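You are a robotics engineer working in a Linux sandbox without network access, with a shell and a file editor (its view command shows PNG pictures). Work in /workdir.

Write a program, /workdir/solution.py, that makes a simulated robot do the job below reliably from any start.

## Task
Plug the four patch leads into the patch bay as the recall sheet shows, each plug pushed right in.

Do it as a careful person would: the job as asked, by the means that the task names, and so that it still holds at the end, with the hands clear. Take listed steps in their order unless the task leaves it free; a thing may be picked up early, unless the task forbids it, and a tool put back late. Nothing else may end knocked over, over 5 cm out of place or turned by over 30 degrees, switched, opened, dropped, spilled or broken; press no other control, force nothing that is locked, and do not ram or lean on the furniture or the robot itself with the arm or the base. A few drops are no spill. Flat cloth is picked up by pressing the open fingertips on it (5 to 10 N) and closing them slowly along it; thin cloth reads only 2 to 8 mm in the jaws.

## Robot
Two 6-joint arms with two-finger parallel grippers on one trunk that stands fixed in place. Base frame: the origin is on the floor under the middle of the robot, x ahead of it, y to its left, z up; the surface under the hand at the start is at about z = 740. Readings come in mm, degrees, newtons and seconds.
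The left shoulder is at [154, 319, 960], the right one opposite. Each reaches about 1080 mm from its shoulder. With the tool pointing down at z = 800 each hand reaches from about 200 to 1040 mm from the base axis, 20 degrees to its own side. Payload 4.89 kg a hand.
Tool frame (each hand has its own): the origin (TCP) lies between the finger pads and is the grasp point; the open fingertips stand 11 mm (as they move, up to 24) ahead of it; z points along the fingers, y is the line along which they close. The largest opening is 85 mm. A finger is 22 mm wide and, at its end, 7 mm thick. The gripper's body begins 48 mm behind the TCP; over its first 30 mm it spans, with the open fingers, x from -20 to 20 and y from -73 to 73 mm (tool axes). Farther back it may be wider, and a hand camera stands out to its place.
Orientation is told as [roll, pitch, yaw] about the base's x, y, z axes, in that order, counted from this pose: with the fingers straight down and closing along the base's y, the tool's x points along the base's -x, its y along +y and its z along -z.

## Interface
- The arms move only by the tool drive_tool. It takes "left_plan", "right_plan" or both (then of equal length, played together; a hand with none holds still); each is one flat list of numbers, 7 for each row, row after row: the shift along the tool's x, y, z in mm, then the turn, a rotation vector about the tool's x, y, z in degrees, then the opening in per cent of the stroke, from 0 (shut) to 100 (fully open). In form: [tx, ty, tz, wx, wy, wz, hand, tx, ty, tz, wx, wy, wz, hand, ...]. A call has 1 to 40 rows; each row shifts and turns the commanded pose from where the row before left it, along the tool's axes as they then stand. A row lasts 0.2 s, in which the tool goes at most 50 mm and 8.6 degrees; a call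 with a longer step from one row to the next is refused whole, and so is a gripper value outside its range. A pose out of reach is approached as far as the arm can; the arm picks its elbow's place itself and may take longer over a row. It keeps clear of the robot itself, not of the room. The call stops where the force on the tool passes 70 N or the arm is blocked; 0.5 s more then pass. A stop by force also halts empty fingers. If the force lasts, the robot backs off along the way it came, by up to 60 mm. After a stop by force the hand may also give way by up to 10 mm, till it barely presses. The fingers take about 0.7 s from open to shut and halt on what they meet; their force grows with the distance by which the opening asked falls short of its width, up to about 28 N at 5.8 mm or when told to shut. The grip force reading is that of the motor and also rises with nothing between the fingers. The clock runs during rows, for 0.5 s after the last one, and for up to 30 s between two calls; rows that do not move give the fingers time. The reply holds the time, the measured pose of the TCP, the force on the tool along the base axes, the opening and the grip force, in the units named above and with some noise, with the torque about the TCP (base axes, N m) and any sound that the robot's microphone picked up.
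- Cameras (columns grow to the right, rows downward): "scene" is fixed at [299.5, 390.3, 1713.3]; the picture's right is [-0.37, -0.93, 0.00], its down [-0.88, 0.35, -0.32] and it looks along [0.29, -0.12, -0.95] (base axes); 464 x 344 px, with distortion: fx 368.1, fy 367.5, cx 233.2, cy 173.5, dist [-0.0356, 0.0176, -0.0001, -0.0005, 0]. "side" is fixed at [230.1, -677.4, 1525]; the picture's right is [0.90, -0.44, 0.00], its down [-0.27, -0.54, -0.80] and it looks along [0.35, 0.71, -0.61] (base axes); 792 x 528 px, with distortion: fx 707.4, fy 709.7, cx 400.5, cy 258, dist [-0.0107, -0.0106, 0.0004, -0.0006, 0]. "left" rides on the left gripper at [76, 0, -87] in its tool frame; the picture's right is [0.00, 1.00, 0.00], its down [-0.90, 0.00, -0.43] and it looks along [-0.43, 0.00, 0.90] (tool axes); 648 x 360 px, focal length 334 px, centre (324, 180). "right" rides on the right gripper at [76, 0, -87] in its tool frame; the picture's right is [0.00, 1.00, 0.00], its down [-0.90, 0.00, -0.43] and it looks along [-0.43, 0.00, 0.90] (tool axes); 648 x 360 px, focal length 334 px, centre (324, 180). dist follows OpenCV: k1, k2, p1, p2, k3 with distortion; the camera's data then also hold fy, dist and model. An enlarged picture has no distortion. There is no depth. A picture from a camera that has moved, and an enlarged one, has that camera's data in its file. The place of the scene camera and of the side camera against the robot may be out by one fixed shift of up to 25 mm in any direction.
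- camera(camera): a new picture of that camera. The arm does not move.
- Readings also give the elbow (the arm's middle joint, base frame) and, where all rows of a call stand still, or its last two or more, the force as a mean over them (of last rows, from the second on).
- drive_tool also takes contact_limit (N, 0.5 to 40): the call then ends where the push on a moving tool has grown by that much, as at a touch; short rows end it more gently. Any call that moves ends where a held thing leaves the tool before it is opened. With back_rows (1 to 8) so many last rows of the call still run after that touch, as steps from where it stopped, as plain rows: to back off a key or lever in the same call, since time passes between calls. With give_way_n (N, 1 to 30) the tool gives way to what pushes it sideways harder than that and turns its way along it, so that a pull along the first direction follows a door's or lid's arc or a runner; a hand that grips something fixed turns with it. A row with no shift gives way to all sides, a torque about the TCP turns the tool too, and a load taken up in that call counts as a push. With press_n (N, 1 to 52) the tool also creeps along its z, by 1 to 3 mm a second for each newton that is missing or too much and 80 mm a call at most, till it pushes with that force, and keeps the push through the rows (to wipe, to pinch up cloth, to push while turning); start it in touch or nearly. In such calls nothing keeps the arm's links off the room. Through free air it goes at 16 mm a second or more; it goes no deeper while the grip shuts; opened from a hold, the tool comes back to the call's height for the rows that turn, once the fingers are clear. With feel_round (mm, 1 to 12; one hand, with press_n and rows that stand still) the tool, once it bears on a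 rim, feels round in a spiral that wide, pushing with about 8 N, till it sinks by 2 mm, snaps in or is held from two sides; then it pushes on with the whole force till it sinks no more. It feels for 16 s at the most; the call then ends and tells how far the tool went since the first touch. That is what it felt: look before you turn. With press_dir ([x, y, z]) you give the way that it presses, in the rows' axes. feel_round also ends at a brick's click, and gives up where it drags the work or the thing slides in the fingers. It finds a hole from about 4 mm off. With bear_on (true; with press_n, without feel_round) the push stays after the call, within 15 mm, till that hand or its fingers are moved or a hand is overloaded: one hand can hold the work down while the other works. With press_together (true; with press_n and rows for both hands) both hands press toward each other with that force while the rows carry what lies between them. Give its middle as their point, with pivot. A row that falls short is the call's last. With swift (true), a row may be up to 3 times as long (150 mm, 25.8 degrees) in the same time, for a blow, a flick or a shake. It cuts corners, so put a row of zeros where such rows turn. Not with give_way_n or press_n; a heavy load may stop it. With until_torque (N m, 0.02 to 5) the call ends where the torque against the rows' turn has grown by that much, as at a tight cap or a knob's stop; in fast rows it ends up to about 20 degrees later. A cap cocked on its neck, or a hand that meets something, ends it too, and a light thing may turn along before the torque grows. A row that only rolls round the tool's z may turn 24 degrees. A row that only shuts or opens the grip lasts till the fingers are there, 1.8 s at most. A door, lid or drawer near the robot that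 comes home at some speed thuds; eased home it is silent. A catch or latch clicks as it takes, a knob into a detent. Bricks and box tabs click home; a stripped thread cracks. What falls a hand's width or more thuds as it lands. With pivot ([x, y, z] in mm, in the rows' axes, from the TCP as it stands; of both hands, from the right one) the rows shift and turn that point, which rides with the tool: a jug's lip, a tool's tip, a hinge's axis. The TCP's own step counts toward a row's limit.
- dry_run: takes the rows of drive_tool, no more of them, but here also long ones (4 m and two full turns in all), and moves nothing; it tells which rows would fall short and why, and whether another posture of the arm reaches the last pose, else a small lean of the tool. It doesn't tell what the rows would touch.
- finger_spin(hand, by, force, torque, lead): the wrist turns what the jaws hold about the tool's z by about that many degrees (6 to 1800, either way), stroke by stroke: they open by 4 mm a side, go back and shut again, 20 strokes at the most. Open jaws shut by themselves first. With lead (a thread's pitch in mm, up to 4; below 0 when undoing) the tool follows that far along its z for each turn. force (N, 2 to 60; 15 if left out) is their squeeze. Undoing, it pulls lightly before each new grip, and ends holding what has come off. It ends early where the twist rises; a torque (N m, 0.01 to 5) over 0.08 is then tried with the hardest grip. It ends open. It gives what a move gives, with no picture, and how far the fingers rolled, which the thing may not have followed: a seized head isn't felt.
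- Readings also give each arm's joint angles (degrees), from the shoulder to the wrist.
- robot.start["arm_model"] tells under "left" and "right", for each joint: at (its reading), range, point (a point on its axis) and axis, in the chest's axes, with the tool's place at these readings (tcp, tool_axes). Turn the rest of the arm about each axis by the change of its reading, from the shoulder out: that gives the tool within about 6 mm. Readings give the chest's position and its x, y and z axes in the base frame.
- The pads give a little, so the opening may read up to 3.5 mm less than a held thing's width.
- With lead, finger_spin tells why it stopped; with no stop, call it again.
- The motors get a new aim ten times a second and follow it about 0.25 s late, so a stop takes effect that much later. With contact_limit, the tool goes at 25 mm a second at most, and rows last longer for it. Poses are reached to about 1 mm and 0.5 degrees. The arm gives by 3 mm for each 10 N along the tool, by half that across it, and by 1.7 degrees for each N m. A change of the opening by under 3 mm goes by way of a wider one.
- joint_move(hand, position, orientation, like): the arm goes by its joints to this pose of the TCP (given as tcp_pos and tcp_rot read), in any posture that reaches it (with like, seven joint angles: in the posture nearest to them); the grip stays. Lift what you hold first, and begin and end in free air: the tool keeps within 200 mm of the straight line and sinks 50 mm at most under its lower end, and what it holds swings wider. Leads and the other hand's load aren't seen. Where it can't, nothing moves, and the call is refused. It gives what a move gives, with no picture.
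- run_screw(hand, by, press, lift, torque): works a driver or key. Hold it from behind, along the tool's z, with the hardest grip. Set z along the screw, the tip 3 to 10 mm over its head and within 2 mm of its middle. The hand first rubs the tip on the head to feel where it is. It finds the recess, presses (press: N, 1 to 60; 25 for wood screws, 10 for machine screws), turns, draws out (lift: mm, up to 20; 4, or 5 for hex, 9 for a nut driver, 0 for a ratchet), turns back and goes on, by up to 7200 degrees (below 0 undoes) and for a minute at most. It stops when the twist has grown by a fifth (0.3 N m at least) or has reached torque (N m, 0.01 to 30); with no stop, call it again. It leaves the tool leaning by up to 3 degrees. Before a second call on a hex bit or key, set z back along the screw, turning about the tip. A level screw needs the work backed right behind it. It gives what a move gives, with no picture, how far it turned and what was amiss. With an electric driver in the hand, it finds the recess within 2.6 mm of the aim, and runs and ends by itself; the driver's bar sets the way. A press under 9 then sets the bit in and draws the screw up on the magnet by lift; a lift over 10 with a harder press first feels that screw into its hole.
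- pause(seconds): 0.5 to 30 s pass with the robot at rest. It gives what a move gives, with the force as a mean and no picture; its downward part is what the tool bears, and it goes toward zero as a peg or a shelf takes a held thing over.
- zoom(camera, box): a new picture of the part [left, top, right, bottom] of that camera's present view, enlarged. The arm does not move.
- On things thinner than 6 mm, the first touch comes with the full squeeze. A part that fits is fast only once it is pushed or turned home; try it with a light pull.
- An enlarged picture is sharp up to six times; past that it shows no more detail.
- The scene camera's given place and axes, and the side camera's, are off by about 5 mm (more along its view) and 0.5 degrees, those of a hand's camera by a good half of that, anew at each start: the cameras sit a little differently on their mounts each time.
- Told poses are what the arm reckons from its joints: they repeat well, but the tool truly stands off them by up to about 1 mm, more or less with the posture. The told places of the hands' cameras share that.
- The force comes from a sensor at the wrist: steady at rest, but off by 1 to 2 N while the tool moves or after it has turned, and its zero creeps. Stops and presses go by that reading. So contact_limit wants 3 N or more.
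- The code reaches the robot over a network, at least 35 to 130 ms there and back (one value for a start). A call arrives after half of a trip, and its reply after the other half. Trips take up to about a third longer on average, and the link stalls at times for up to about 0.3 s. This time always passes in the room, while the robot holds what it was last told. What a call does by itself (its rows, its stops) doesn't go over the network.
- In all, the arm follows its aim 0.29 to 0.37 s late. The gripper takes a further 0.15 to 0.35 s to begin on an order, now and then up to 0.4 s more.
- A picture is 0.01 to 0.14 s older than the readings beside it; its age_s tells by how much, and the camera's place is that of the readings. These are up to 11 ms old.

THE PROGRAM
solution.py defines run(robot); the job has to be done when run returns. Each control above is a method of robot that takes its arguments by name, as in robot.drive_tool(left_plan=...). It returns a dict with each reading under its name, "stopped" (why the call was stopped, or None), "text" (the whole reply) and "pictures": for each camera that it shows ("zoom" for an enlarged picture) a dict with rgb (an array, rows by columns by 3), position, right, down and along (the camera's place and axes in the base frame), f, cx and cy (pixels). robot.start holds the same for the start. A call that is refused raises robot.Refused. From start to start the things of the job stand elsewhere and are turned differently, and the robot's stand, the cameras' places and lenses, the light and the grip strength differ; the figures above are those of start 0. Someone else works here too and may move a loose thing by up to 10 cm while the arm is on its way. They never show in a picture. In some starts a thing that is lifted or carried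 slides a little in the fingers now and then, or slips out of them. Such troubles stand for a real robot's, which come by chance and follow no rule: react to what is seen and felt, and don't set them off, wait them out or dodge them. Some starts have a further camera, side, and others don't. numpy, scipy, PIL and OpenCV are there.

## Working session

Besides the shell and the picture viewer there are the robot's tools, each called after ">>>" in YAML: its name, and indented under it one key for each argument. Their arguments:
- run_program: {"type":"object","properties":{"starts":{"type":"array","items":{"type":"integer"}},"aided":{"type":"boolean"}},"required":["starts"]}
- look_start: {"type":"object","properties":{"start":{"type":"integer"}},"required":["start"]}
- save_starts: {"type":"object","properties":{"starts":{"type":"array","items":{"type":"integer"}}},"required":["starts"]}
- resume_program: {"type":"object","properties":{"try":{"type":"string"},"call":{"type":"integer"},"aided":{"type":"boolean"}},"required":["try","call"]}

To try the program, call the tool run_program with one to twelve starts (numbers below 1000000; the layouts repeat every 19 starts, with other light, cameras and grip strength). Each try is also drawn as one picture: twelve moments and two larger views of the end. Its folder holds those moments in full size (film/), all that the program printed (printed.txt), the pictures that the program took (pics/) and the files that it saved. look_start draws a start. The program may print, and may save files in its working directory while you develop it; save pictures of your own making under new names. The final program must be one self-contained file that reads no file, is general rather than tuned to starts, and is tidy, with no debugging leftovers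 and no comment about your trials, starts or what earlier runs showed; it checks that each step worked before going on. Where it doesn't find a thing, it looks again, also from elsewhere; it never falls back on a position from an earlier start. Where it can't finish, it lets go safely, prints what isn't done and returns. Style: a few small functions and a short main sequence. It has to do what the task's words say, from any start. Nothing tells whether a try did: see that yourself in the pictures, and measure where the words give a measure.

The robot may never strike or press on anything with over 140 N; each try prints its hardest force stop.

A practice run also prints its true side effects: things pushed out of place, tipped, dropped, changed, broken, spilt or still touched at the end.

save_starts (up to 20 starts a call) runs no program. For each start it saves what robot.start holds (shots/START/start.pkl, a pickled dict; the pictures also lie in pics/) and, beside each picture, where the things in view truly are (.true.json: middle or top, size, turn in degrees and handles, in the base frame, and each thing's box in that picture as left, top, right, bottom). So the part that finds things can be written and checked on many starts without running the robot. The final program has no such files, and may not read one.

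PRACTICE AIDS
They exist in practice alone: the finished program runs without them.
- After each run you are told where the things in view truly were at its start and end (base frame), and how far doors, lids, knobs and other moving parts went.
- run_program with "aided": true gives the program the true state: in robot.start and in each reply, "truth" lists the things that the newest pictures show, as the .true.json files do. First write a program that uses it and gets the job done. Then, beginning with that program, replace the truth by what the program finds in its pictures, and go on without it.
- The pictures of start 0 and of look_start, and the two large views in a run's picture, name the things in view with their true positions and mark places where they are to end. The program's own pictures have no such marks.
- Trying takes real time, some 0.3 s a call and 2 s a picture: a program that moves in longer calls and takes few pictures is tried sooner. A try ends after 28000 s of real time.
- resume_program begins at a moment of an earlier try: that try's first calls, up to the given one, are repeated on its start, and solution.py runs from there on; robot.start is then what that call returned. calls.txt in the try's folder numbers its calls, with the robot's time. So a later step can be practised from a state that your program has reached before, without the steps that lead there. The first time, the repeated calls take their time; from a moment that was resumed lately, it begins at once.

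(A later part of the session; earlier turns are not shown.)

```bash
cd /workdir/dev && cat p2_arm.py p5_act.py
```

```text
# ---------------------------------------------------------------- the arms

class Trouble(Exception):
    """A step didn't work out."""


class Arm:
    """One arm. A pose is a position and [roll, pitch, yaw]; moves start from the measured pose."""

    def __init__(self, robot, side):
        self.robot, self.side, self.heard, self.held = robot, side, "", None
        self.mount, self.white = np.zeros(6), np.zeros(2)
        self.take(robot.start)
        self.opening = self.width

    def take(self, reply):
        self.position = np.array(reply[self.side + "_tcp_pos"], float)
        self.rpy = np.array(reply[self.side + "_tcp_rot"], float)
        self.axes = tool_axes(self.rpy)
        self.force = np.array(reply[self.side + "_force"], float)
        self.width = reply[self.side + "_gripper_width"]
        self.heard += "".join(line for line in reply["text"].splitlines() if line.startswith("heard"))
        self.reply = reply  # dbg

    def drive(self, rows, **options):
        """Runs the rows; tells whether they ran to their end."""
        percent = float(np.clip(self.opening / 0.85, 0, 100))
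        for first in range(0, len(rows), 40):
            plan = [float(x) for row in rows[first:first + 40] for x in (*row, percent)]
            reply = self.robot.drive_tool(**{self.side + "_plan": plan}, **options)
            self.take(reply)
            dbg_log(self, options)
            if reply["stopped"]:
                return False
        return True

    def follow(self, poses, rest=1, **options):
        rows, position, axes = [], self.position, self.axes
        for point, rpy in poses:
            turned = tool_axes(rpy)
            spin = Rotation.from_matrix(axes.T @ turned).as_rotvec(degrees=True)
            rows.append([*axes.T @ (point - position), *spin])
            position, axes = point, turned
        return self.drive(rows + [STILL] * rest, **options)

    def move(self, position, rpy=None, step=30.0, **options):
        goal = (position, self.rpy if rpy is None else rpy)
        return self.follow(between([(self.position, self.rpy), goal], step), **options)

    def grip(self, opening):
        self.opening = opening
        self.drive([STILL] * 2)

    def look(self, box=None):
        reply = self.robot.zoom(camera=self.side, box=box) if box else self.robot.camera(camera=self.side)
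        dbg_picture(self, reply)
        view = View(reply["pictures"]["zoom" if box else self.side], self.mount)
        view.masks = colour_masks(view.rgb, self.white)
        view.clear = clear_of_fingers(view, self.position, self.axes, self.width)
        return view


class Watcher(Arm):
    """The right arm. It holds its camera beside the bay, to see how a plug sits in the other hand."""

    def __init__(self, robot):
        super().__init__(robot, "right")
        self.field = None
        self.move([400, -380, 1120], [0, 0, 0])

    def take_post(self, bay):
        self.move(*viewpoint(bay.origin - [70, 0, 0], 560, [0, -54, 85], -12.0), rest=3)
        self.field = self.look()
        picture = self.close_up(bay.origin, 110).picture
        self.mount = second_mount(picture, bay)
        self.white = label_white(View(picture, self.mount), bay)

    def close_up(self, point, size):
        half = size * self.field.focal[0] / np.linalg.norm(point - self.field.position) * np.array([1.8, 1.0])
        centre = np.clip(self.field.project(point), half, self.field.rgb.shape[1::-1] - half)
        return self.look(np.round([*centre - half, *centre + half]).astype(int).tolist())

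    def check(self, hand):
        """Sets hand.held right; gives how far off its pin's tip was."""
        before, view = hand.held, self.close_up(hand.position, 65)
        view.clear = clear_of_fingers(view, hand.position, hand.axes, hand.width) | (view.masks[before.colour] > 0.5)
        seen = held_pose(view, hand.position, hand.axes, before)
        dbg_held(hand, before, seen)
        if seen.quality < 0.35:
            return 0.0
        hand.held = seen if 0 < slant_of(seen) < 70 else before
        return np.linalg.norm(seen.at(45) - before.at(45))


def between(stops, step):
    """Poses, one a row, along straight lines through the stops."""
    poses = []
    for start, end in zip(stops, stops[1:]):
        (p0, r0), (p1, r1) = np.array(start, float), np.array(end, float)
        angle = np.sqrt((r1 - r0) @ (r1 - r0) + 1.8 * abs(np.prod((r1 - r0)[::2])))
        count = np.ceil(max(np.linalg.norm(p1 - p0) / step, angle / min(8.4, step / 4)))
        poses += [(p0 + (p1 - p0) * t, r0 + (r1 - r0) * t) for t in np.arange(1, count + 1) / max(count, 1)]
    return poses


def viewpoint(target, distance, rpy, below):
    """The tool pose whose camera sees target from that far, so many degrees below its axis."""
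    angle = np.radians(25.5 + below)
    sight = np.array([-np.sin(angle), 0, np.cos(angle)])
    return np.asarray(target) - tool_axes(rpy) @ (CAMERA + sight * distance), np.array(rpy, float)


def hand_spheres(opening):
    """The hand as rows of x, y, z and radius in the tool's axes; the fingertips come first."""
    h = opening / 2
    finger = [[x, y, 24, 0] for x in (-11, 11) for y in (h, h + 7.5)]
    finger += [[x, h + 3.75, z, 4] for x in (-7, 0, 7) for z in (19, 11, 3)]
    finger += [[x, h + y, z, 9] for x in (-7, 7) for y, z in ((14, -5), (22, -18))]
    finger += [[x, h + 7 + (6 - h) * t, -20 - 57 * t, 9] for x in (-12, 12) for t in (0, 0.25, 0.5, 0.75)]
    finger += [[0, h + 25.5 + (31.5 - h) * t, -27 - 39 * t, 13] for t in (0, 0.33, 0.67, 1)]
    body = [[0, 12, -95, 39], [0, -12, -95, 39], [0, 0, -125, 45], [-50, 0, -112, 24], [82, 0, -100, 28],
            [63, 0, -122, 18], [45, 0, -140, 18]] + [[0, 0, z, 50] for z in (-165, -200, -235, -262)]
    return np.array([[x, side * y, z, r] for x, y, z, r in finger for side in (1, -1)] + body, float)


def arm_spheres(positions, axes):
    """The left wrist and forearm for many tool poses, and by how much each is within the arm's reach."""
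    wrist = positions - 242 * axes[..., 2] - SHOULDER
    swing = np.arctan2(wrist[:, 1], wrist[:, 0]) + np.arcsin(134 / np.maximum(np.hypot(*wrist.T[:2]), 134))
    out = np.stack([np.cos(swing), np.sin(swing), 0 * swing], -1)
    left = np.cross(UP, out)
    neck = unit(np.cross(axes[..., 2], left))
    knuckle = wrist - 100 * neck
    end = knuckle + 134 * left
    span = np.linalg.norm(end, axis=1, keepdims=True)
    ahead = (span ** 2 + 425 ** 2 - 392 ** 2) / (2 * span)
    elbow = (ahead * end + np.sqrt(np.maximum(425 ** 2 - ahead ** 2, 0)) * np.cross(end, left)) / span
    centres = [knuckle - 12 * left, knuckle + 67 * left, end + 8 * left]
    centres += [end + (elbow - end) * t for t in (0.15, 0.3, 0.5)]
    roll = np.degrees(np.arccos(np.clip(-(neck * axes[..., 0]).sum(-1), -1, 1)))
    spare = np.minimum(np.minimum(806 - span[:, 0], span[:, 0] - 250), 3 * (168 - roll))
    return np.stack(centres, 1) + SHOULDER, spare


# ---------------------------------------------------------------- moving and looking

def path_clearance(room, poses, opening, held=None):
    positions, axes = np.array([p for p, _ in poses]), np.array([tool_axes(r) for _, r in poses])
    return room.clearance(positions, axes, opening, held).min()


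def route_to(hand, room, goal, level, held):
    """A way to the goal pose that crosses the table no lower than level."""
    start, routes = (hand.position, hand.rpy), []
    for inward in (0.0, 0.5, 1.0):
        raised = [(p + max(level - p[2], 0) * np.array([-inward, -0.2 * inward, 1]), r) for p, r in (start, goal)]
        front = np.array([room.home[0] - 210, room.home[1] + 40, level])
        for via in ([], [(front, (start[1] + goal[1]) / 2)], [(front, start[1]), (front, goal[1])]):
            routes.append(between([start, raised[0], *via, raised[1], goal], 25.0 if held else 45.0))
    route = max(routes, key=lambda poses: min(path_clearance(room, poses, hand.width, held), 0.0))
    dbg_route(room, route, routes, path_clearance(room, route, hand.width, held))
    if path_clearance(room, route, hand.width, held) < min(path_clearance(room, [start], hand.width, held), 0) - 30:
        raise Trouble("the arm has no room on its way")
    return route


def travel(hand, room, position, rpy, level=1010.0, held=None):
    """Takes the hand to a pose, gently among the leads. After a touch it lifts and tries once more."""
    careful = lambda pose: bool(held or room.views and pose[0][2] < LOOPS_Z)
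    for _ in range(2):
        route = route_to(hand, room, (np.asarray(position, float), np.asarray(rpy, float)), level, held)
        if all(hand.follow(list(poses), rest=2, **{"contact_limit": GENTLE} if slow else {})
               for slow, poses in groupby(route, key=careful)):
            return
        if held and (np.linalg.norm(hand.force) > 6 or hand.width < 1.5):
            break
    raise Trouble("the hand was stopped on its way")


def go_and_see(hand, room, target, distance, rpy, below=-10.0):
    """Aims the camera at target, from a place nearer to the robot where that is out of reach."""
    position, rpy = viewpoint(target, distance, rpy, below)
    for _ in range(30):
        if path_clearance(room, [(position, rpy)], hand.opening) > 5:
            break
        position = position - [8, 0, 3]
    travel(hand, room, position, rpy, level=1010.0 if room.views else position[2])


def find_bay(robot, hand):
    """Finds the bay and sets the hand camera right by its jacks."""
    bay, score = spot_bay(View(robot.start["pictures"]["scene"]), [750, 200], 350)
    hand.move([*hand.position[:2], 1070], [0, 0, 0])
    for x, y in ((650, 180), (780, 180), (700, 0), (700, 300), (720, 160)):
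        if score < 0.6:
            hand.move(*viewpoint([x, y, TABLE_Z], 520, [0, 0, 0], -10.0), rest=2)
            bay, score = spot_bay(hand.look(), [x, y], 250)
        if score < 0.6:
            continue
        room, pictures = Room(bay), []
        for distance, rpy in ((300, [0, 0, 0]), (200, [0, 10, -60]), (200, [0, -20, 0]), (200, [0, 10, 60])):
            go_and_see(hand, room, bay.origin, distance, np.add(rpy, [0, 0, bay.yaw]), 8.0)
            pictures.append(hand.look().picture)
        result, score = calibrate(pictures, bay), 0.0
        if result:
            room, hand.mount = Room(result[0]), result[1]
            hand.white = label_white(View(pictures[0], hand.mount), room.bay)
            return room
    return None


def follow_bay(room):
    """Notes whether the bay has been moved, and which of its jacks show empty."""
    spotted, score = max((spot_bay(view, room.bay.origin, 130) for view in room.views[1::2]), key=lambda s: s[1])
    bay, empty = refit_bay(room.views, spotted if score > 0.33 else room.bay)
    if sum(empty.values()) > 3 and np.linalg.norm(bay.to_base(JACKS) - room.bay.to_base(JACKS), axis=1).max() > 5:
        dbg("BAY MOVED", room.bay.origin, room.bay.yaw, "->", bay.origin, bay.yaw)
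        room.bay = bay
    dbg("bay", round(score, 2), bay.origin - room.bay.origin, round(bay.yaw - room.bay.yaw, 1), dict(empty))
    room.filled -= {jack for jack in room.filled & set(empty)
                    if empty[jack] > 1 and standing_height(room.views, room.plug_in(jack)) is None}
    room.seated &= room.filled


def survey(hand, room, yaw):
    """Looks at the table from four sides and notes where the bay and the leads are."""
    views, near = [], sum(plug.centre[0] > room.home[0] - 200 for plug in room.loose)
    middle = room.home[:2] - [45 * (near + len(room.filled) < len(ORDER)), 0]
    for x, y, distance, pitch, roll in ((-90, 60, 500, -22, 0), (-85, 50, 530, 0, 20),
                                        (-70, 70, 470, 14, 0), (-85, 170, 520, 0, 0)):
        go_and_see(hand, room, [*middle + [x, y], TABLE_Z], distance, [roll, pitch, yaw])
        if hand.opening:
            hand.grip(0.0)
        views.append(hand.look())
    first, room.views = not room.views, views
    follow_bay(room)
    room.clouds, spots = find_clouds(views, room.home)
    room.loose = [plug for colour in SHEET for plug in find_plugs(
        views, colour, spots[colour], [room.plug_in(jack) for jack in room.tied(colour)], room.doubted)]
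    for plug, jack in product(room.loose, ORDER):
        if plug.colour == room.plug_in(jack).colour and np.linalg.norm(plug.centre - room.plug_in(jack, 5).centre) < 9:
            room.loose.remove(plug)
            room.filled.add(jack)
    for colour in SHEET:
        missing = len(room.tied(colour)) + sum(plug.colour == colour for plug in room.loose) < 2
        room.missed[colour] = missing * (room.missed[colour] + 1)
    if first:
        room.wall = find_wall(views[-1], room.bay) or room.wall
        room.kit = min([room.kit] + [plug.centre[1] - 40 for plug in room.loose])
    dbg_survey(hand, room)


def inspect(hand, room):
    """Looks at the plugs from low down, and doubts those that stand too high."""
    views = []
    for yaw in (-25, 25):
        go_and_see(hand, room, room.bay.origin + UP * 15, 300, [0, -30, room.bay.yaw + yaw], -5.0)
        views.append(hand.look())
    room.seated -= {jack for jack in ORDER if (standing_height(views, room.plug_in(jack)) or 0) > 3}


# ---------------------------------------------------------------- handling a plug

def draw_back(hand, distance):
    """Takes the open hand back along its fingers; where a cable holds it, by another way first."""
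    for way in (None, UP, -hand.axes[:, 1], hand.axes[:, 1], [-1, 0, 0]):
        if way is not None:
            hand.move(hand.position + 40 * np.array(way), step=20.0, contact_limit=LIGHT)
        start = hand.position
        if hand.move(start - hand.axes[:, 2] * distance, step=20.0, contact_limit=LIGHT):
            return
        dbg("TROUBLE caught")
        distance = max(distance - np.linalg.norm(hand.position - start), 30)
        hand.move(hand.position + hand.axes[:, 2] * 15, contact_limit=LIGHT)


def let_go(hand, distance):
    hand.grip(max(OPENING, hand.width))
    draw_back(hand, distance)


def back_off(hand):
    """Sets down what the hand holds and draws back."""
    if not hand.opening and hand.width > 1.5:
        hand.move([*hand.position[:2], min(hand.position[2], TABLE_Z + 30)], step=10.0, contact_limit=4)
    let_go(hand, 60)


def confirm(hand, room, grasp):
    """The grasp set right by a close look at the plug."""
    plugs = room.loose + [room.plug_in(jack) for jack in room.filled]
    others = [p for p in plugs if p.colour == grasp.plug.colour and np.linalg.norm(p.centre - grasp.plug.centre) > 10]
    *views, view = blanked(room.views + [hand.look()], others)
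    plug = fit_plug(views + [view, view], grasp.plug)
    dbg("close look", grasp.plug, "->", plug, Patch(view, plug).quality(plug), "true", dbg_near(hand, plug))
    if (Patch(view, plug).quality(plug) or 0) < 0.6:
        room.doubted.append(grasp.plug.centre)
        raise Trouble("the plug isn't where it was seen")
    return Grasp(settled(room, plug), *grasp.style)


def pick(hand, room, grasp):
    """Takes the plug and lifts it a little."""
    hand.opening = grasp.opening
    travel(hand, room, grasp.position + grasp.back * APPROACH, tool_rpy(grasp.axes))
    least, most = (1.5, 9.5) if grasp.on_cable else (11.5, 16.5)
    grasp = grasp if grasp.on_cable else confirm(hand, room, grasp)
    poses = between([(hand.position, hand.rpy), (grasp.position + grasp.back * 8, tool_rpy(grasp.axes))], 15.0)
    if not hand.follow(poses, contact_limit=GENTLE):
        raise Trouble("something lies in the way to the plug")
    hand.move(grasp.position, tool_rpy(grasp.axes), step=4.0, contact_limit=6)
    hand.grip(0.0)
    way = UP if grasp.plug.centre[2] > room.bay.origin[2] else unit(grasp.back + UP)
    lifted = least < hand.width < most + 4 and hand.move(hand.position + way * 35, step=15.0, contact_limit=18)
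    if not (lifted and least < hand.width < most):
        raise Trouble("the plug didn't come up with the fingers")
    hand.move(hand.position + way * 35, step=15.0, contact_limit=3.5)
    hand.held = grasp.held


def hoist(hand, room):
    """Lifts a loose lead till it hangs; tells whether it came freely.

    Where it is caught, the hand pulls from straight above that place, so as not to drag the bay along.
    """
    hardest = 0.0
    for _ in range(16):
        pull, height = hand.force, hand.position[2] - TABLE_Z
        hardest = max(hardest, np.linalg.norm(pull))
        if hardest > 24 or hand.width < 1.5:
            break
        if np.linalg.norm(pull[:2]) > max(1.5, -0.3 * pull[2]):
            aside = pull[:2] * height / max(-pull[2], np.linalg.norm(pull[:2]) * height / 120)
            rise = np.hypot(height, np.linalg.norm(aside)) - height - 8
            dbg("CAUGHT", pull, aside, rise)
            travel(hand, room, hand.position + [*aside, rise], hand.rpy, 0.0, hand.held)
        poses = between([(hand.position, hand.rpy), ([*hand.position[:2], HANG_Z], hand.rpy)], 15.0)
        poses = list(takewhile(lambda pose: path_clearance(room, [pose], hand.width) > -5, poses))
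        if hand.follow(poses, contact_limit=3.5):
            return hardest < 6
    raise Trouble("the lead is caught or was lost")


def lay_down(hand, room, curl):
    """Puts the held plug on the table. A loose lead is drawn along as it comes down, so that it lands stretched."""
    held, spot = hand.held, free_spot(room, hand.held, curl)
    dbg("lay down at", spot)
    position, axes = tool_for(held, spot, UP)
    if room.tied(held.colour):
        travel(hand, room, position + UP * 50, tool_rpy(axes), LOW_Z, held)
    else:
        travel(hand, room, position + spot.way * (200 if dangles(held) else -200) + UP * 260, tool_rpy(axes) * UP, HANG_Z, held)
        hand.move(position + UP * 25, tool_rpy(axes), step=20.0, contact_limit=GENTLE)
    hand.move(position, step=5.0, contact_limit=LIGHT)
    room.laid[held.colour] += 1
    room.loose = []
    let_go(hand, APPROACH)


def press(hand, force, rows, **options):
    """Presses straight down; tells whether the plug was heard to snap in."""
    hand.heard = ""
    hand.drive([STILL] * rows, press_n=force, press_dir=(-hand.axes[2]).tolist(), **options)
    return "snap" in hand.heard


def sticks(hand):
    """Whether the held plug resists a light pull."""
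    press(hand, 1, 5)
    return hand.width > 11.5 and not hand.move(hand.position + UP * 10, step=2.0, contact_limit=5)


def aim(hand, room):
    """Whether the bay is about where it was seen; sets it right where its jacks show a little off."""
    view = hand.look()
    holes = spot_holes(view, room.bay, 8)
    if holes:
        rays = view.ray(np.array(list(holes.values())))
        places = view.position + rays * (room.bay.origin - view.position)[2] / rays[:, 2:]
        shift = np.median(places - room.bay.to_base(JACKS[list(holes)]), axis=0)
        dbg("aim", shift, len(holes))
        if len(holes) > 1 and np.linalg.norm(shift) > 2:
            room.bay = Frame(room.bay.origin + shift, room.bay.yaw)
    return bool(holes)


def enter(hand, room, jack, back):
    """From over the jack, pushes the held plug in and lets go of it; tells whether it went in."""
    position, axes = tool_for(hand.held, room.plug_in(jack, PIN_LENGTH + 3), back)
    hand.move(position, tool_rpy(axes), step=8.0, contact_limit=GENTLE)
    snapped = press(hand, 17, 5, feel_round=6)
    if not snapped and not sticks(hand):
        hand.move(position + UP * 9, step=8.0, contact_limit=18)
        return False
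    snapped = snapped or press(hand, 18, 10)
    dbg("pressed", hand.position - position + UP * 32, snapped)
    room.filled.add(jack)
    let_go(hand, 110)
    if (standing_height([hand.look()], room.plug_in(jack)) or 0) < 4 and snapped:
        room.seated.add(jack)
    return True


def insert(hand, watcher, room, jack):
    """Carries the held plug to the jack and puts it in. Where that fails, the plug is still held.

    A loose lead is lifted till its other plug hangs; let down far out, that ends propped against the bay.
    """
    colour = hand.held.colour
    for level in (LOW_Z if room.tied(colour) else HANG_Z, LOW_Z, LOW_Z):
        back, cost = best_insertion(room, hand.held, jack)
        dbg("insert", jack, "back", back, cost)
        if cost == np.inf:
            break
        position, axes = tool_for(hand.held, room.plug_in(jack, HOVER), back)
        lane, rpy = position + back * room.lane(colour), tool_rpy(axes)
        travel(hand, room, lane, rpy, level, hand.held)
        if hand.width > 11.5 and watcher.check(hand) < 5:
            if hand.move(position, step=15.0, contact_limit=LIGHT) and aim(hand, room) and enter(hand, room, jack, back):
                return True
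            dbg("TROUBLE no entry")
            room.tried[colour].append((position, axes))
            hand.move(lane, rpy, step=15.0, contact_limit=LIGHT)
        if hand.width < 11.5 or np.linalg.norm(hand.position - lane) > 10:
            raise Trouble("the plug was lost on its way")
    return False


def push_home(hand, room, jack):
    """Takes a plug that stands in its jack by the neck, and pushes on the end of its body."""
    home = room.plug_in(jack)
    way = hold(home.colour, 50, 0.0).way
    held = Plug(home.colour, [9, 0, 22] + (BODY_LENGTH / 2 + 5) * way, way)
    back, cost = best_insertion(room.without(jack), held, jack)
    dbg("JOB push home", jack, round(cost, 1))
    room.pushed[jack] += 1
    if cost == np.inf:
        raise Trouble("there is no room to push the plug home")
    position, axes = tool_for(held, home, back)
    hand.opening = OPENING
    travel(hand, room, position - axes[:, 2] * 80, tool_rpy(axes))
    height = standing_height([hand.look()], home) or 0
    hand.move(position + UP * max(height, 0), step=10.0, contact_limit=GENTLE)
    hand.grip(0.0)
    if hand.width < 3:
        room.filled.remove(jack)
    elif press(hand, 24, 12) or (hand.width < 10 and hand.position[2] < position[2] + 2.5):
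        room.seated.add(jack)
    dbg("pushed", hand.position - position, hand.width, jack in room.seated)
    let_go(hand, 110)


# ---------------------------------------------------------------- the job

def work(hand, watcher, room):
    """Does the next thing that is left to do; tells whether it found any."""
    jack = min(room.filled - room.seated, key=ORDER.index, default=None)
    if jack and room.pushed[jack] < 2:
        push_home(hand, room, jack)
        return True
    jack, grasp = (jack, pulling_grasp(room, jack)) if jack else next_job(room)
    if grasp:
        dbg("JOB", jack, grasp.plug, grasp.style, grasp.direct, grasp.on_cable, round(grasp.cost, 1))
        room.pushed[jack] = 0
        room.tried[grasp.plug.colour].append((grasp.position, grasp.axes))
        room.seated.discard(jack)
        pick(hand, room, grasp)
        room.filled.discard(jack)
        came_freely = room.tied(grasp.plug.colour) or hoist(hand, room)
        if not (came_freely and grasp.direct and insert(hand, watcher, room, jack)):
            lay_down(hand, room, bend(room, grasp) or 1)
    return bool(grasp)


def run(robot):
    hand, watcher = Arm(robot, "left"), Watcher(robot)
    room, setbacks = find_bay(robot, hand), 0
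    if not room:
        print("Not done: the patch bay wasn't found.")
        return
    watcher.take_post(room.bay)
    for _ in range(20):
        try:
            survey(hand, room, (0, -30, 30)[setbacks % 3])
            if len(room.seated) == len(ORDER):
                inspect(hand, room)
            if len(room.seated) == len(ORDER) or setbacks > 7:
                break
            if hand.reply["time"] > 1400: break  # dbg
            setbacks += not work(hand, watcher, room)
        except (Trouble, robot.Refused) as trouble:
            dbg("TROUBLE", trouble)
            setbacks += 1
            back_off(hand)
    hand.move(hand.position + [-80, 0, 0], contact_limit=GENTLE)
    hand.move([*hand.position[:2], 1080], contact_limit=GENTLE)
    missing = [jack for jack in ORDER if jack not in room.seated]
    print("Not done: no plug is home in " + ", ".join(missing) if missing else "All four leads are plugged in.")
```

```bash
cd /workdir/dev && cat p3_see.py
```

```text
# ---------------------------------------------------------------- finding the leads

# Colours as (log red/green, log green/blue), counted from the white of the bay's labels.
LEAD_TINTS = {"red": (0.98, 0.02), "yellow": (0.25, 0.93), "blue": (-0.33, -0.57), "green": (-0.61, 0.43)}
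OTHER_TINTS = [(0.0, 0.0), (-0.04, -0.13), (0.27, 0.28), (0.42, 0.40), (0.50, 0.20)]


def tint(rgb):
    logs = np.log(np.asarray(rgb, np.float32) + 8)
    return logs[..., :2] - logs[..., 1:]


def label_white(view, bay):
    strips = bay.grid([-49, -38.5, 38.5, 49], np.arange(-90, 90, 2.0))
    return np.median(tint(view.sample(view.rgb, strips)).reshape(-1, 2), axis=0)


def colour_masks(rgb, white):
    """For each lead, how surely each pixel has its colour (0 to 1)."""
    tints = tint(cv2.GaussianBlur(rgb.astype(np.float32), (0, 0), 0.7)) - np.float32(white)
    far = [np.linalg.norm(tints - np.float32(t), axis=-1) for t in [*LEAD_TINTS.values(), *OTHER_TINTS]]
    return {colour: np.clip(0.5 + (np.min(far[:k] + far[k + 1:], axis=0) - far[k]) / 0.3, 0, 1)
            for k, colour in enumerate(LEAD_TINTS)}


def clear_of_fingers(view, position, axes, opening):
    """The pixels that the hand's own fingers don't hide."""
    clear = np.ones(view.rgb.shape[:2], np.uint8)
    for *centre, radius in hand_spheres(opening):
        point = position + axes @ centre
        depth = (point - view.position) @ view.axes[:, 2]
        if centre[2] > -70 and depth > 20:
            pixel = view.project(point).astype(int).tolist()
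            cv2.circle(clear, pixel, int((radius + 1) * view.focal[0] / depth), 0, -1)
    return clear


def find_wall(view, bay):
    """How far to the left the table reaches: the first edge that runs along its whole depth; None without one."""
    ys = np.arange(260, 640, 2.0)
    table = Frame([*bay.origin[:2], TABLE_Z], 0).grid(np.arange(-270, 60, 4.0), ys)
    logs = np.log(view.sample(view.rgb, table).astype(float) + 8)
    edges = np.flatnonzero(np.percentile(np.linalg.norm(logs[:, 3:] - logs[:, :-3], axis=-1), 20, axis=0) > 0.25)
    return bay.origin[1] + ys[edges[0]] if len(edges) else None


class Plug:
    """The middle of a plug's body and the way its pin points."""

    def __init__(self, colour, centre, way, quality=1.0):
        self.colour, self.quality = colour, quality
        self.centre, self.way = np.array(centre, float), unit(np.array(way, float))

    def at(self, along):
        return self.centre + np.multiply.outer(along, self.way)

    def __repr__(self):  # dbg
        return f"<{self.colour} {np.round(self.centre, 1)} {np.round(self.way * 100)} q{self.quality:.2f}>"  # dbg


def outline_distance(eye, rays, plug, first, last, radius):
    """By how many mm each ray passes a stretch of the plug's axis of that radius; below 0 it hits."""
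    offset = eye - plug.centre
    start, slope = offset @ plug.way, rays @ plug.way
    side, drift = offset - start * plug.way, rays - slope[:, None] * plug.way
    lean = np.maximum(np.linalg.norm(drift, axis=-1), 1e-6)
    nearest = -(drift @ side) / lean ** 2
    passing = np.linalg.norm(side + nearest[:, None] * drift, axis=-1)
    along = abs(start + nearest * slope - (first + last) / 2) - (last - first) / 2
    beyond = along * lean - np.sqrt(np.maximum(radius ** 2 - passing ** 2, 0)) * abs(slope)
    return np.maximum(passing - radius, beyond)


class Patch:
    """The pixels of one view around a plug, to hold the plug's outline against."""

    def __init__(self, view, plug, size=32.0):
        scale = view.focal[0] / max((plug.centre - view.position) @ view.axes[:, 2], 50.0)
        span = np.arange(-size * scale, size * scale, max(1, round(scale * 0.6)))
        disc = np.stack(np.meshgrid(span, span), -1).reshape(-1, 2)
        pixels = np.round(disc[np.linalg.norm(disc, axis=1) < size * scale] + view.project(plug.centre))
        pixels = pixels[((pixels >= 0) & (pixels < view.rgb.shape[1::-1])).all(1)].astype(int)
        others = np.max([mask for colour, mask in view.masks.items() if colour != plug.colour], 0) > 0.6
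        pixels = pixels[(view.clear > cv2.dilate(np.uint8(others), None))[pixels[:, 1], pixels[:, 0]]]
        self.eye, self.rays = view.position, view.ray(pixels)
        self.seen = view.masks[plug.colour][pixels[:, 1], pixels[:, 0]]
        self.blur = max(0.6 / scale, 0.3)

    def distances(self, plug):
        return (outline_distance(self.eye, self.rays, plug, -BODY_LENGTH / 2, BODY_LENGTH / 2, BODY_RADIUS),
                outline_distance(self.eye, self.rays, plug, -BODY_LENGTH / 2 - 13, 0.0, 3.5))

    def misfit(self, plug):
        distance = np.minimum(*self.distances(plug))
        return (0.5 - 0.5 * np.tanh(distance / (2 * self.blur)) - self.seen) * self.blur

    def quality(self, plug):
        """How well the colour fills the body and shuns its flanks and pin; None if out of view."""
        body, tail = self.distances(plug)
        pin = outline_distance(self.eye, self.rays, plug, 0.0, BODY_LENGTH / 2 + 14, 3.0)
        inside, around = body < -1.2, (body > 1.5) & (body < 4.5) & (tail > 1.5)
        if inside.sum() < 12 or around.sum() < 12:
            return None
        share = lambda part, otherwise: self.seen[part].mean() if part.any() else otherwise
        return (self.seen[inside].mean() - self.seen[around].mean()
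                - 0.3 * share((pin < 0) & (body > 1.5), 0) - 0.3 * (1 - share((tail < -1.5) & (body > 1.5), 1)))


def blanked(views, plugs):
    """The views without the pixels that those plugs cover."""
    views = [copy(view) for view in views]
    for view, plug in product(views, plugs):
        view.clear, scale = view.clear.copy(), view.focal[0] / np.linalg.norm(plug.centre - view.position)
        for ends, width in (([-9.5, 9.5], 14.5), ([-30, 0], 8.0)):
            cv2.line(view.clear, *view.project(plug.at(ends)).round().astype(int).tolist(), 0, round(width * scale))
    return views


def plug_quality(patches, plug):
    scores = sorted(q for q in (patch.quality(plug) for patch in patches) if q is not None)
    if len(scores) < min(2, len(patches)):
        return 0.0
    return float(np.mean(scores[len(scores) > 2:])) - max(plug.way[2] - 0.4, 0)


def fit_plug(views, guess):
    """The pose near guess whose outline fits the colour in all the views."""
    patches = [Patch(view, guess) for view in views]
    across = np.linalg.svd(guess.way[None])[2][1:]
    posed = lambda x: Plug(guess.colour, guess.centre + x[:3], guess.way + x[3:] @ across / 15)

    def misfit(x):
        plug = posed(x)
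        heights = plug.at([-15, 15, 43])[:, 2] - TABLE_Z - [5.5, 5.5, 3.2]
        propped = [4 * np.tanh(heights[2] / 3) * (guess.way[2] < -0.12)]
        return np.concatenate([patch.misfit(plug) for patch in patches] + [2 * np.minimum(heights, 0), propped, 0.02 * x])

    plug = posed(least_squares(misfit, np.zeros(5), x_scale=5.0, max_nfev=20, ftol=1e-3).x)
    plug.quality = plug_quality(patches, plug)
    return plug


def plug_near(views, colour, point):
    """The plug that best explains a thick spot of colour, trying every way that it may point."""
    patches = [Patch(view, Plug(colour, point, UP), 24.0) for view in views]
    ways = [turn(UP, a) @ turn([0, 1, 0], b)[:, 0] for b in (0, 30, 60, -30) for a in range(0, 360, 20)]
    way = max(ways, key=lambda w: plug_quality(patches, Plug(colour, point, w)))
    plug = fit_plug(views, Plug(colour, point, way))
    return max((fit_plug(views, Plug(colour, plug.centre, sign * plug.way)) for sign in (1, -1)),
               key=lambda p: p.quality)


def find_clouds(views, centre):
    """For each colour: the points that show it in all views, and points rated by their likeness to a plug."""
    spans = np.arange(-360, 160, 4.0), np.arange(-260, 480, 4.0), np.arange(3, 200, 4.0)
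    grid = np.stack(np.meshgrid(*spans, indexing="ij"), -1).reshape(len(spans[0]), -1, 3)
    grid = np.float32(grid + [*centre[:2], TABLE_Z])
    pixels = [view.project(grid).astype(np.float32) for view in views]
    clear = np.array([cv2.remap(v.clear, p, None, cv2.INTER_NEAREST) for v, p in zip(views, pixels)], bool)
    clouds, spots = {}, {}
    for colour in SHEET:
        masks = [cv2.dilate(np.uint8(view.masks[colour] > 0.5), None) for view in views]
        inside = clear * np.array([cv2.remap(cv2.distanceTransform(mask, cv2.DIST_L2, 3), p, None, cv2.INTER_LINEAR)
                                   for mask, p in zip(masks, pixels)])
        shown = (inside > 0.5).sum(0)
        clouds[colour], points = grid[shown >= np.maximum(clear.sum(0), 3)], grid[shown >= 3]
        scales = np.array([(points - view.position) @ view.axes[:, 2] / view.focal[0] for view in views])
        radii = np.sort(BODY_RADIUS - abs((inside[:, shown >= 3] - 1) * scales - BODY_RADIUS), 0)
        x, y, _ = (points - centre).T
        on_kit, on_sheet = y < -165, (x > 75) & (y < 200)
        spots[colour] = points, 0.1 * radii[0] + 0.9 * radii[1:].mean(0) - 2.0 * on_kit - 9.0 * on_sheet
    return clouds, spots


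def touching_pair(views, plug, points, rating):
    """Two plugs whose outlines merge, the first about where plug is."""
    apart = cKDTree(plug.at(np.arange(-25, 20, 3.0))).query(points)[0]
    pair = [plug, Plug(plug.colour, points[np.argmax(rating * (apart > 9) * (apart < 25))], UP)]
    for k in (1, 0, 1):
        pair[k] = plug_near(blanked(views, [pair[1 - k]]), plug.colour, pair[k].centre)
    dbg("pair", pair)
    return pair if np.linalg.norm(pair[0].centre - pair[1].centre) > 12 else []


def find_plugs(views, colour, spots, known, doubted):
    """The plugs of one lead apart from the known ones; a closer look showed none at the doubted places."""
    def judged(plugs):
        for plug in plugs:
            plug.quality -= 0.12 * sum(np.linalg.norm(plug.centre - place) < 12 for place in doubted)
        return plugs

    def best(plugs):
        chosen = []
        for plug in sorted(plugs, key=lambda p: -p.quality):
            if plug.quality > 0.7 and all(np.linalg.norm(plug.centre - p.centre) > 10 for p in known + chosen):
                chosen.append(plug)
        return chosen[:2 - len(known)]

    (points, rating), views, tried, done = spots, blanked(views, known), [], [np.zeros(3)]
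    for _ in range(8):
        if len(known) + sum(plug.quality > 0.88 for plug in best(tried)) == 2:
            return best(tried)
        taken = [point for plug in known + best(tried) for point in plug.at(np.arange(-25, 20, 3.0))]
        left = np.where(cKDTree(done + taken).query(points)[0] > 14, rating, 0)
        if left.max(initial=0) > 3:
            done.append(points[left.argmax()])
            tried += judged([plug_near(views, colour, done[-1])])
    pair = judged(touching_pair(views, max(tried, key=lambda p: p.quality), *spots)) if tried and not known else []
    return max(best(tried), best(pair), key=lambda plugs: sum(plug.quality for plug in plugs))


def trace_cable(views, plug, steps):
    """Points along the cable, 6 mm apart, from the plug's end on."""
    images = [cv2.GaussianBlur(np.where(v.clear, v.masks[plug.colour], 0.4), (0, 0), 1.0) for v in views]
    bends = 0.2 * np.array(list(product((-1, 0, 1), repeat=3)))
    paths, scores = plug.at([-22.0, -28.0])[None], np.zeros(1)
    for _ in range(steps):
        ahead = paths[:, -1:] + 6 * unit(unit(paths[:, -1:] - paths[:, -2:-1]) + bends)
        gains = sum(view.sample(image, ahead) for view, image in zip(views, images)) - 9 * (ahead[..., 2] < TABLE_Z)
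        total, ahead = (scores[:, None] + gains - (bends ** 2).sum(1)).ravel(), ahead.reshape(-1, 3)
        order = np.argsort(-total)
        best = order[np.sort(np.unique(np.round(ahead[order] / 1.5), axis=0, return_index=True)[1])[:150]]
        paths, scores = np.concatenate([paths[best // len(bends)], ahead[best, None]], 1), total[best]
    return paths[0]


def standing_height(views, home):
    """How far a plug in its jack stands above home; None where it doesn't show."""
    raised = lambda height: Plug(home.colour, home.at(-height), home.way)
    patches = [Patch(view, raised(8)) for view in views]
    height = min(np.arange(-4, 26, 0.5), key=lambda h: sum((p.misfit(raised(h)) ** 2).sum() for p in patches))
    dbg("standing", home.colour, height, round(plug_quality(patches, raised(height)), 2))
    return height if plug_quality(patches, raised(height)) > 0.6 else None


def held_pose(view, position, axes, held):
    """The held plug's pose in the tool's axes, from a view of its side. It may have slid or swung between the pads."""
    posed = lambda x: Plug(held.colour, held.centre + [x[0], 0, x[1]], turn([0, 1, 0], 3 * x[2]) @ held.way)
    placed = lambda plug: Plug(plug.colour, position + axes @ plug.centre, axes @ plug.way)
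    patch = Patch(view, placed(held), 30.0)
    misfit = lambda x: np.append(patch.misfit(placed(posed(x))), 0.2 * np.array(x))
    guesses = sorted(product(range(-15, 16, 5), repeat=3), key=lambda x: (misfit(x) ** 2).sum())
    fits = [least_squares(misfit, guess, x_scale=3.0, max_nfev=20) for guess in guesses[:3] + [(0, 0, 0)]]
    plug = posed(min(fits, key=lambda fit: fit.cost).x)
    plug.quality = patch.quality(placed(plug)) or 0.0
    return plug
```

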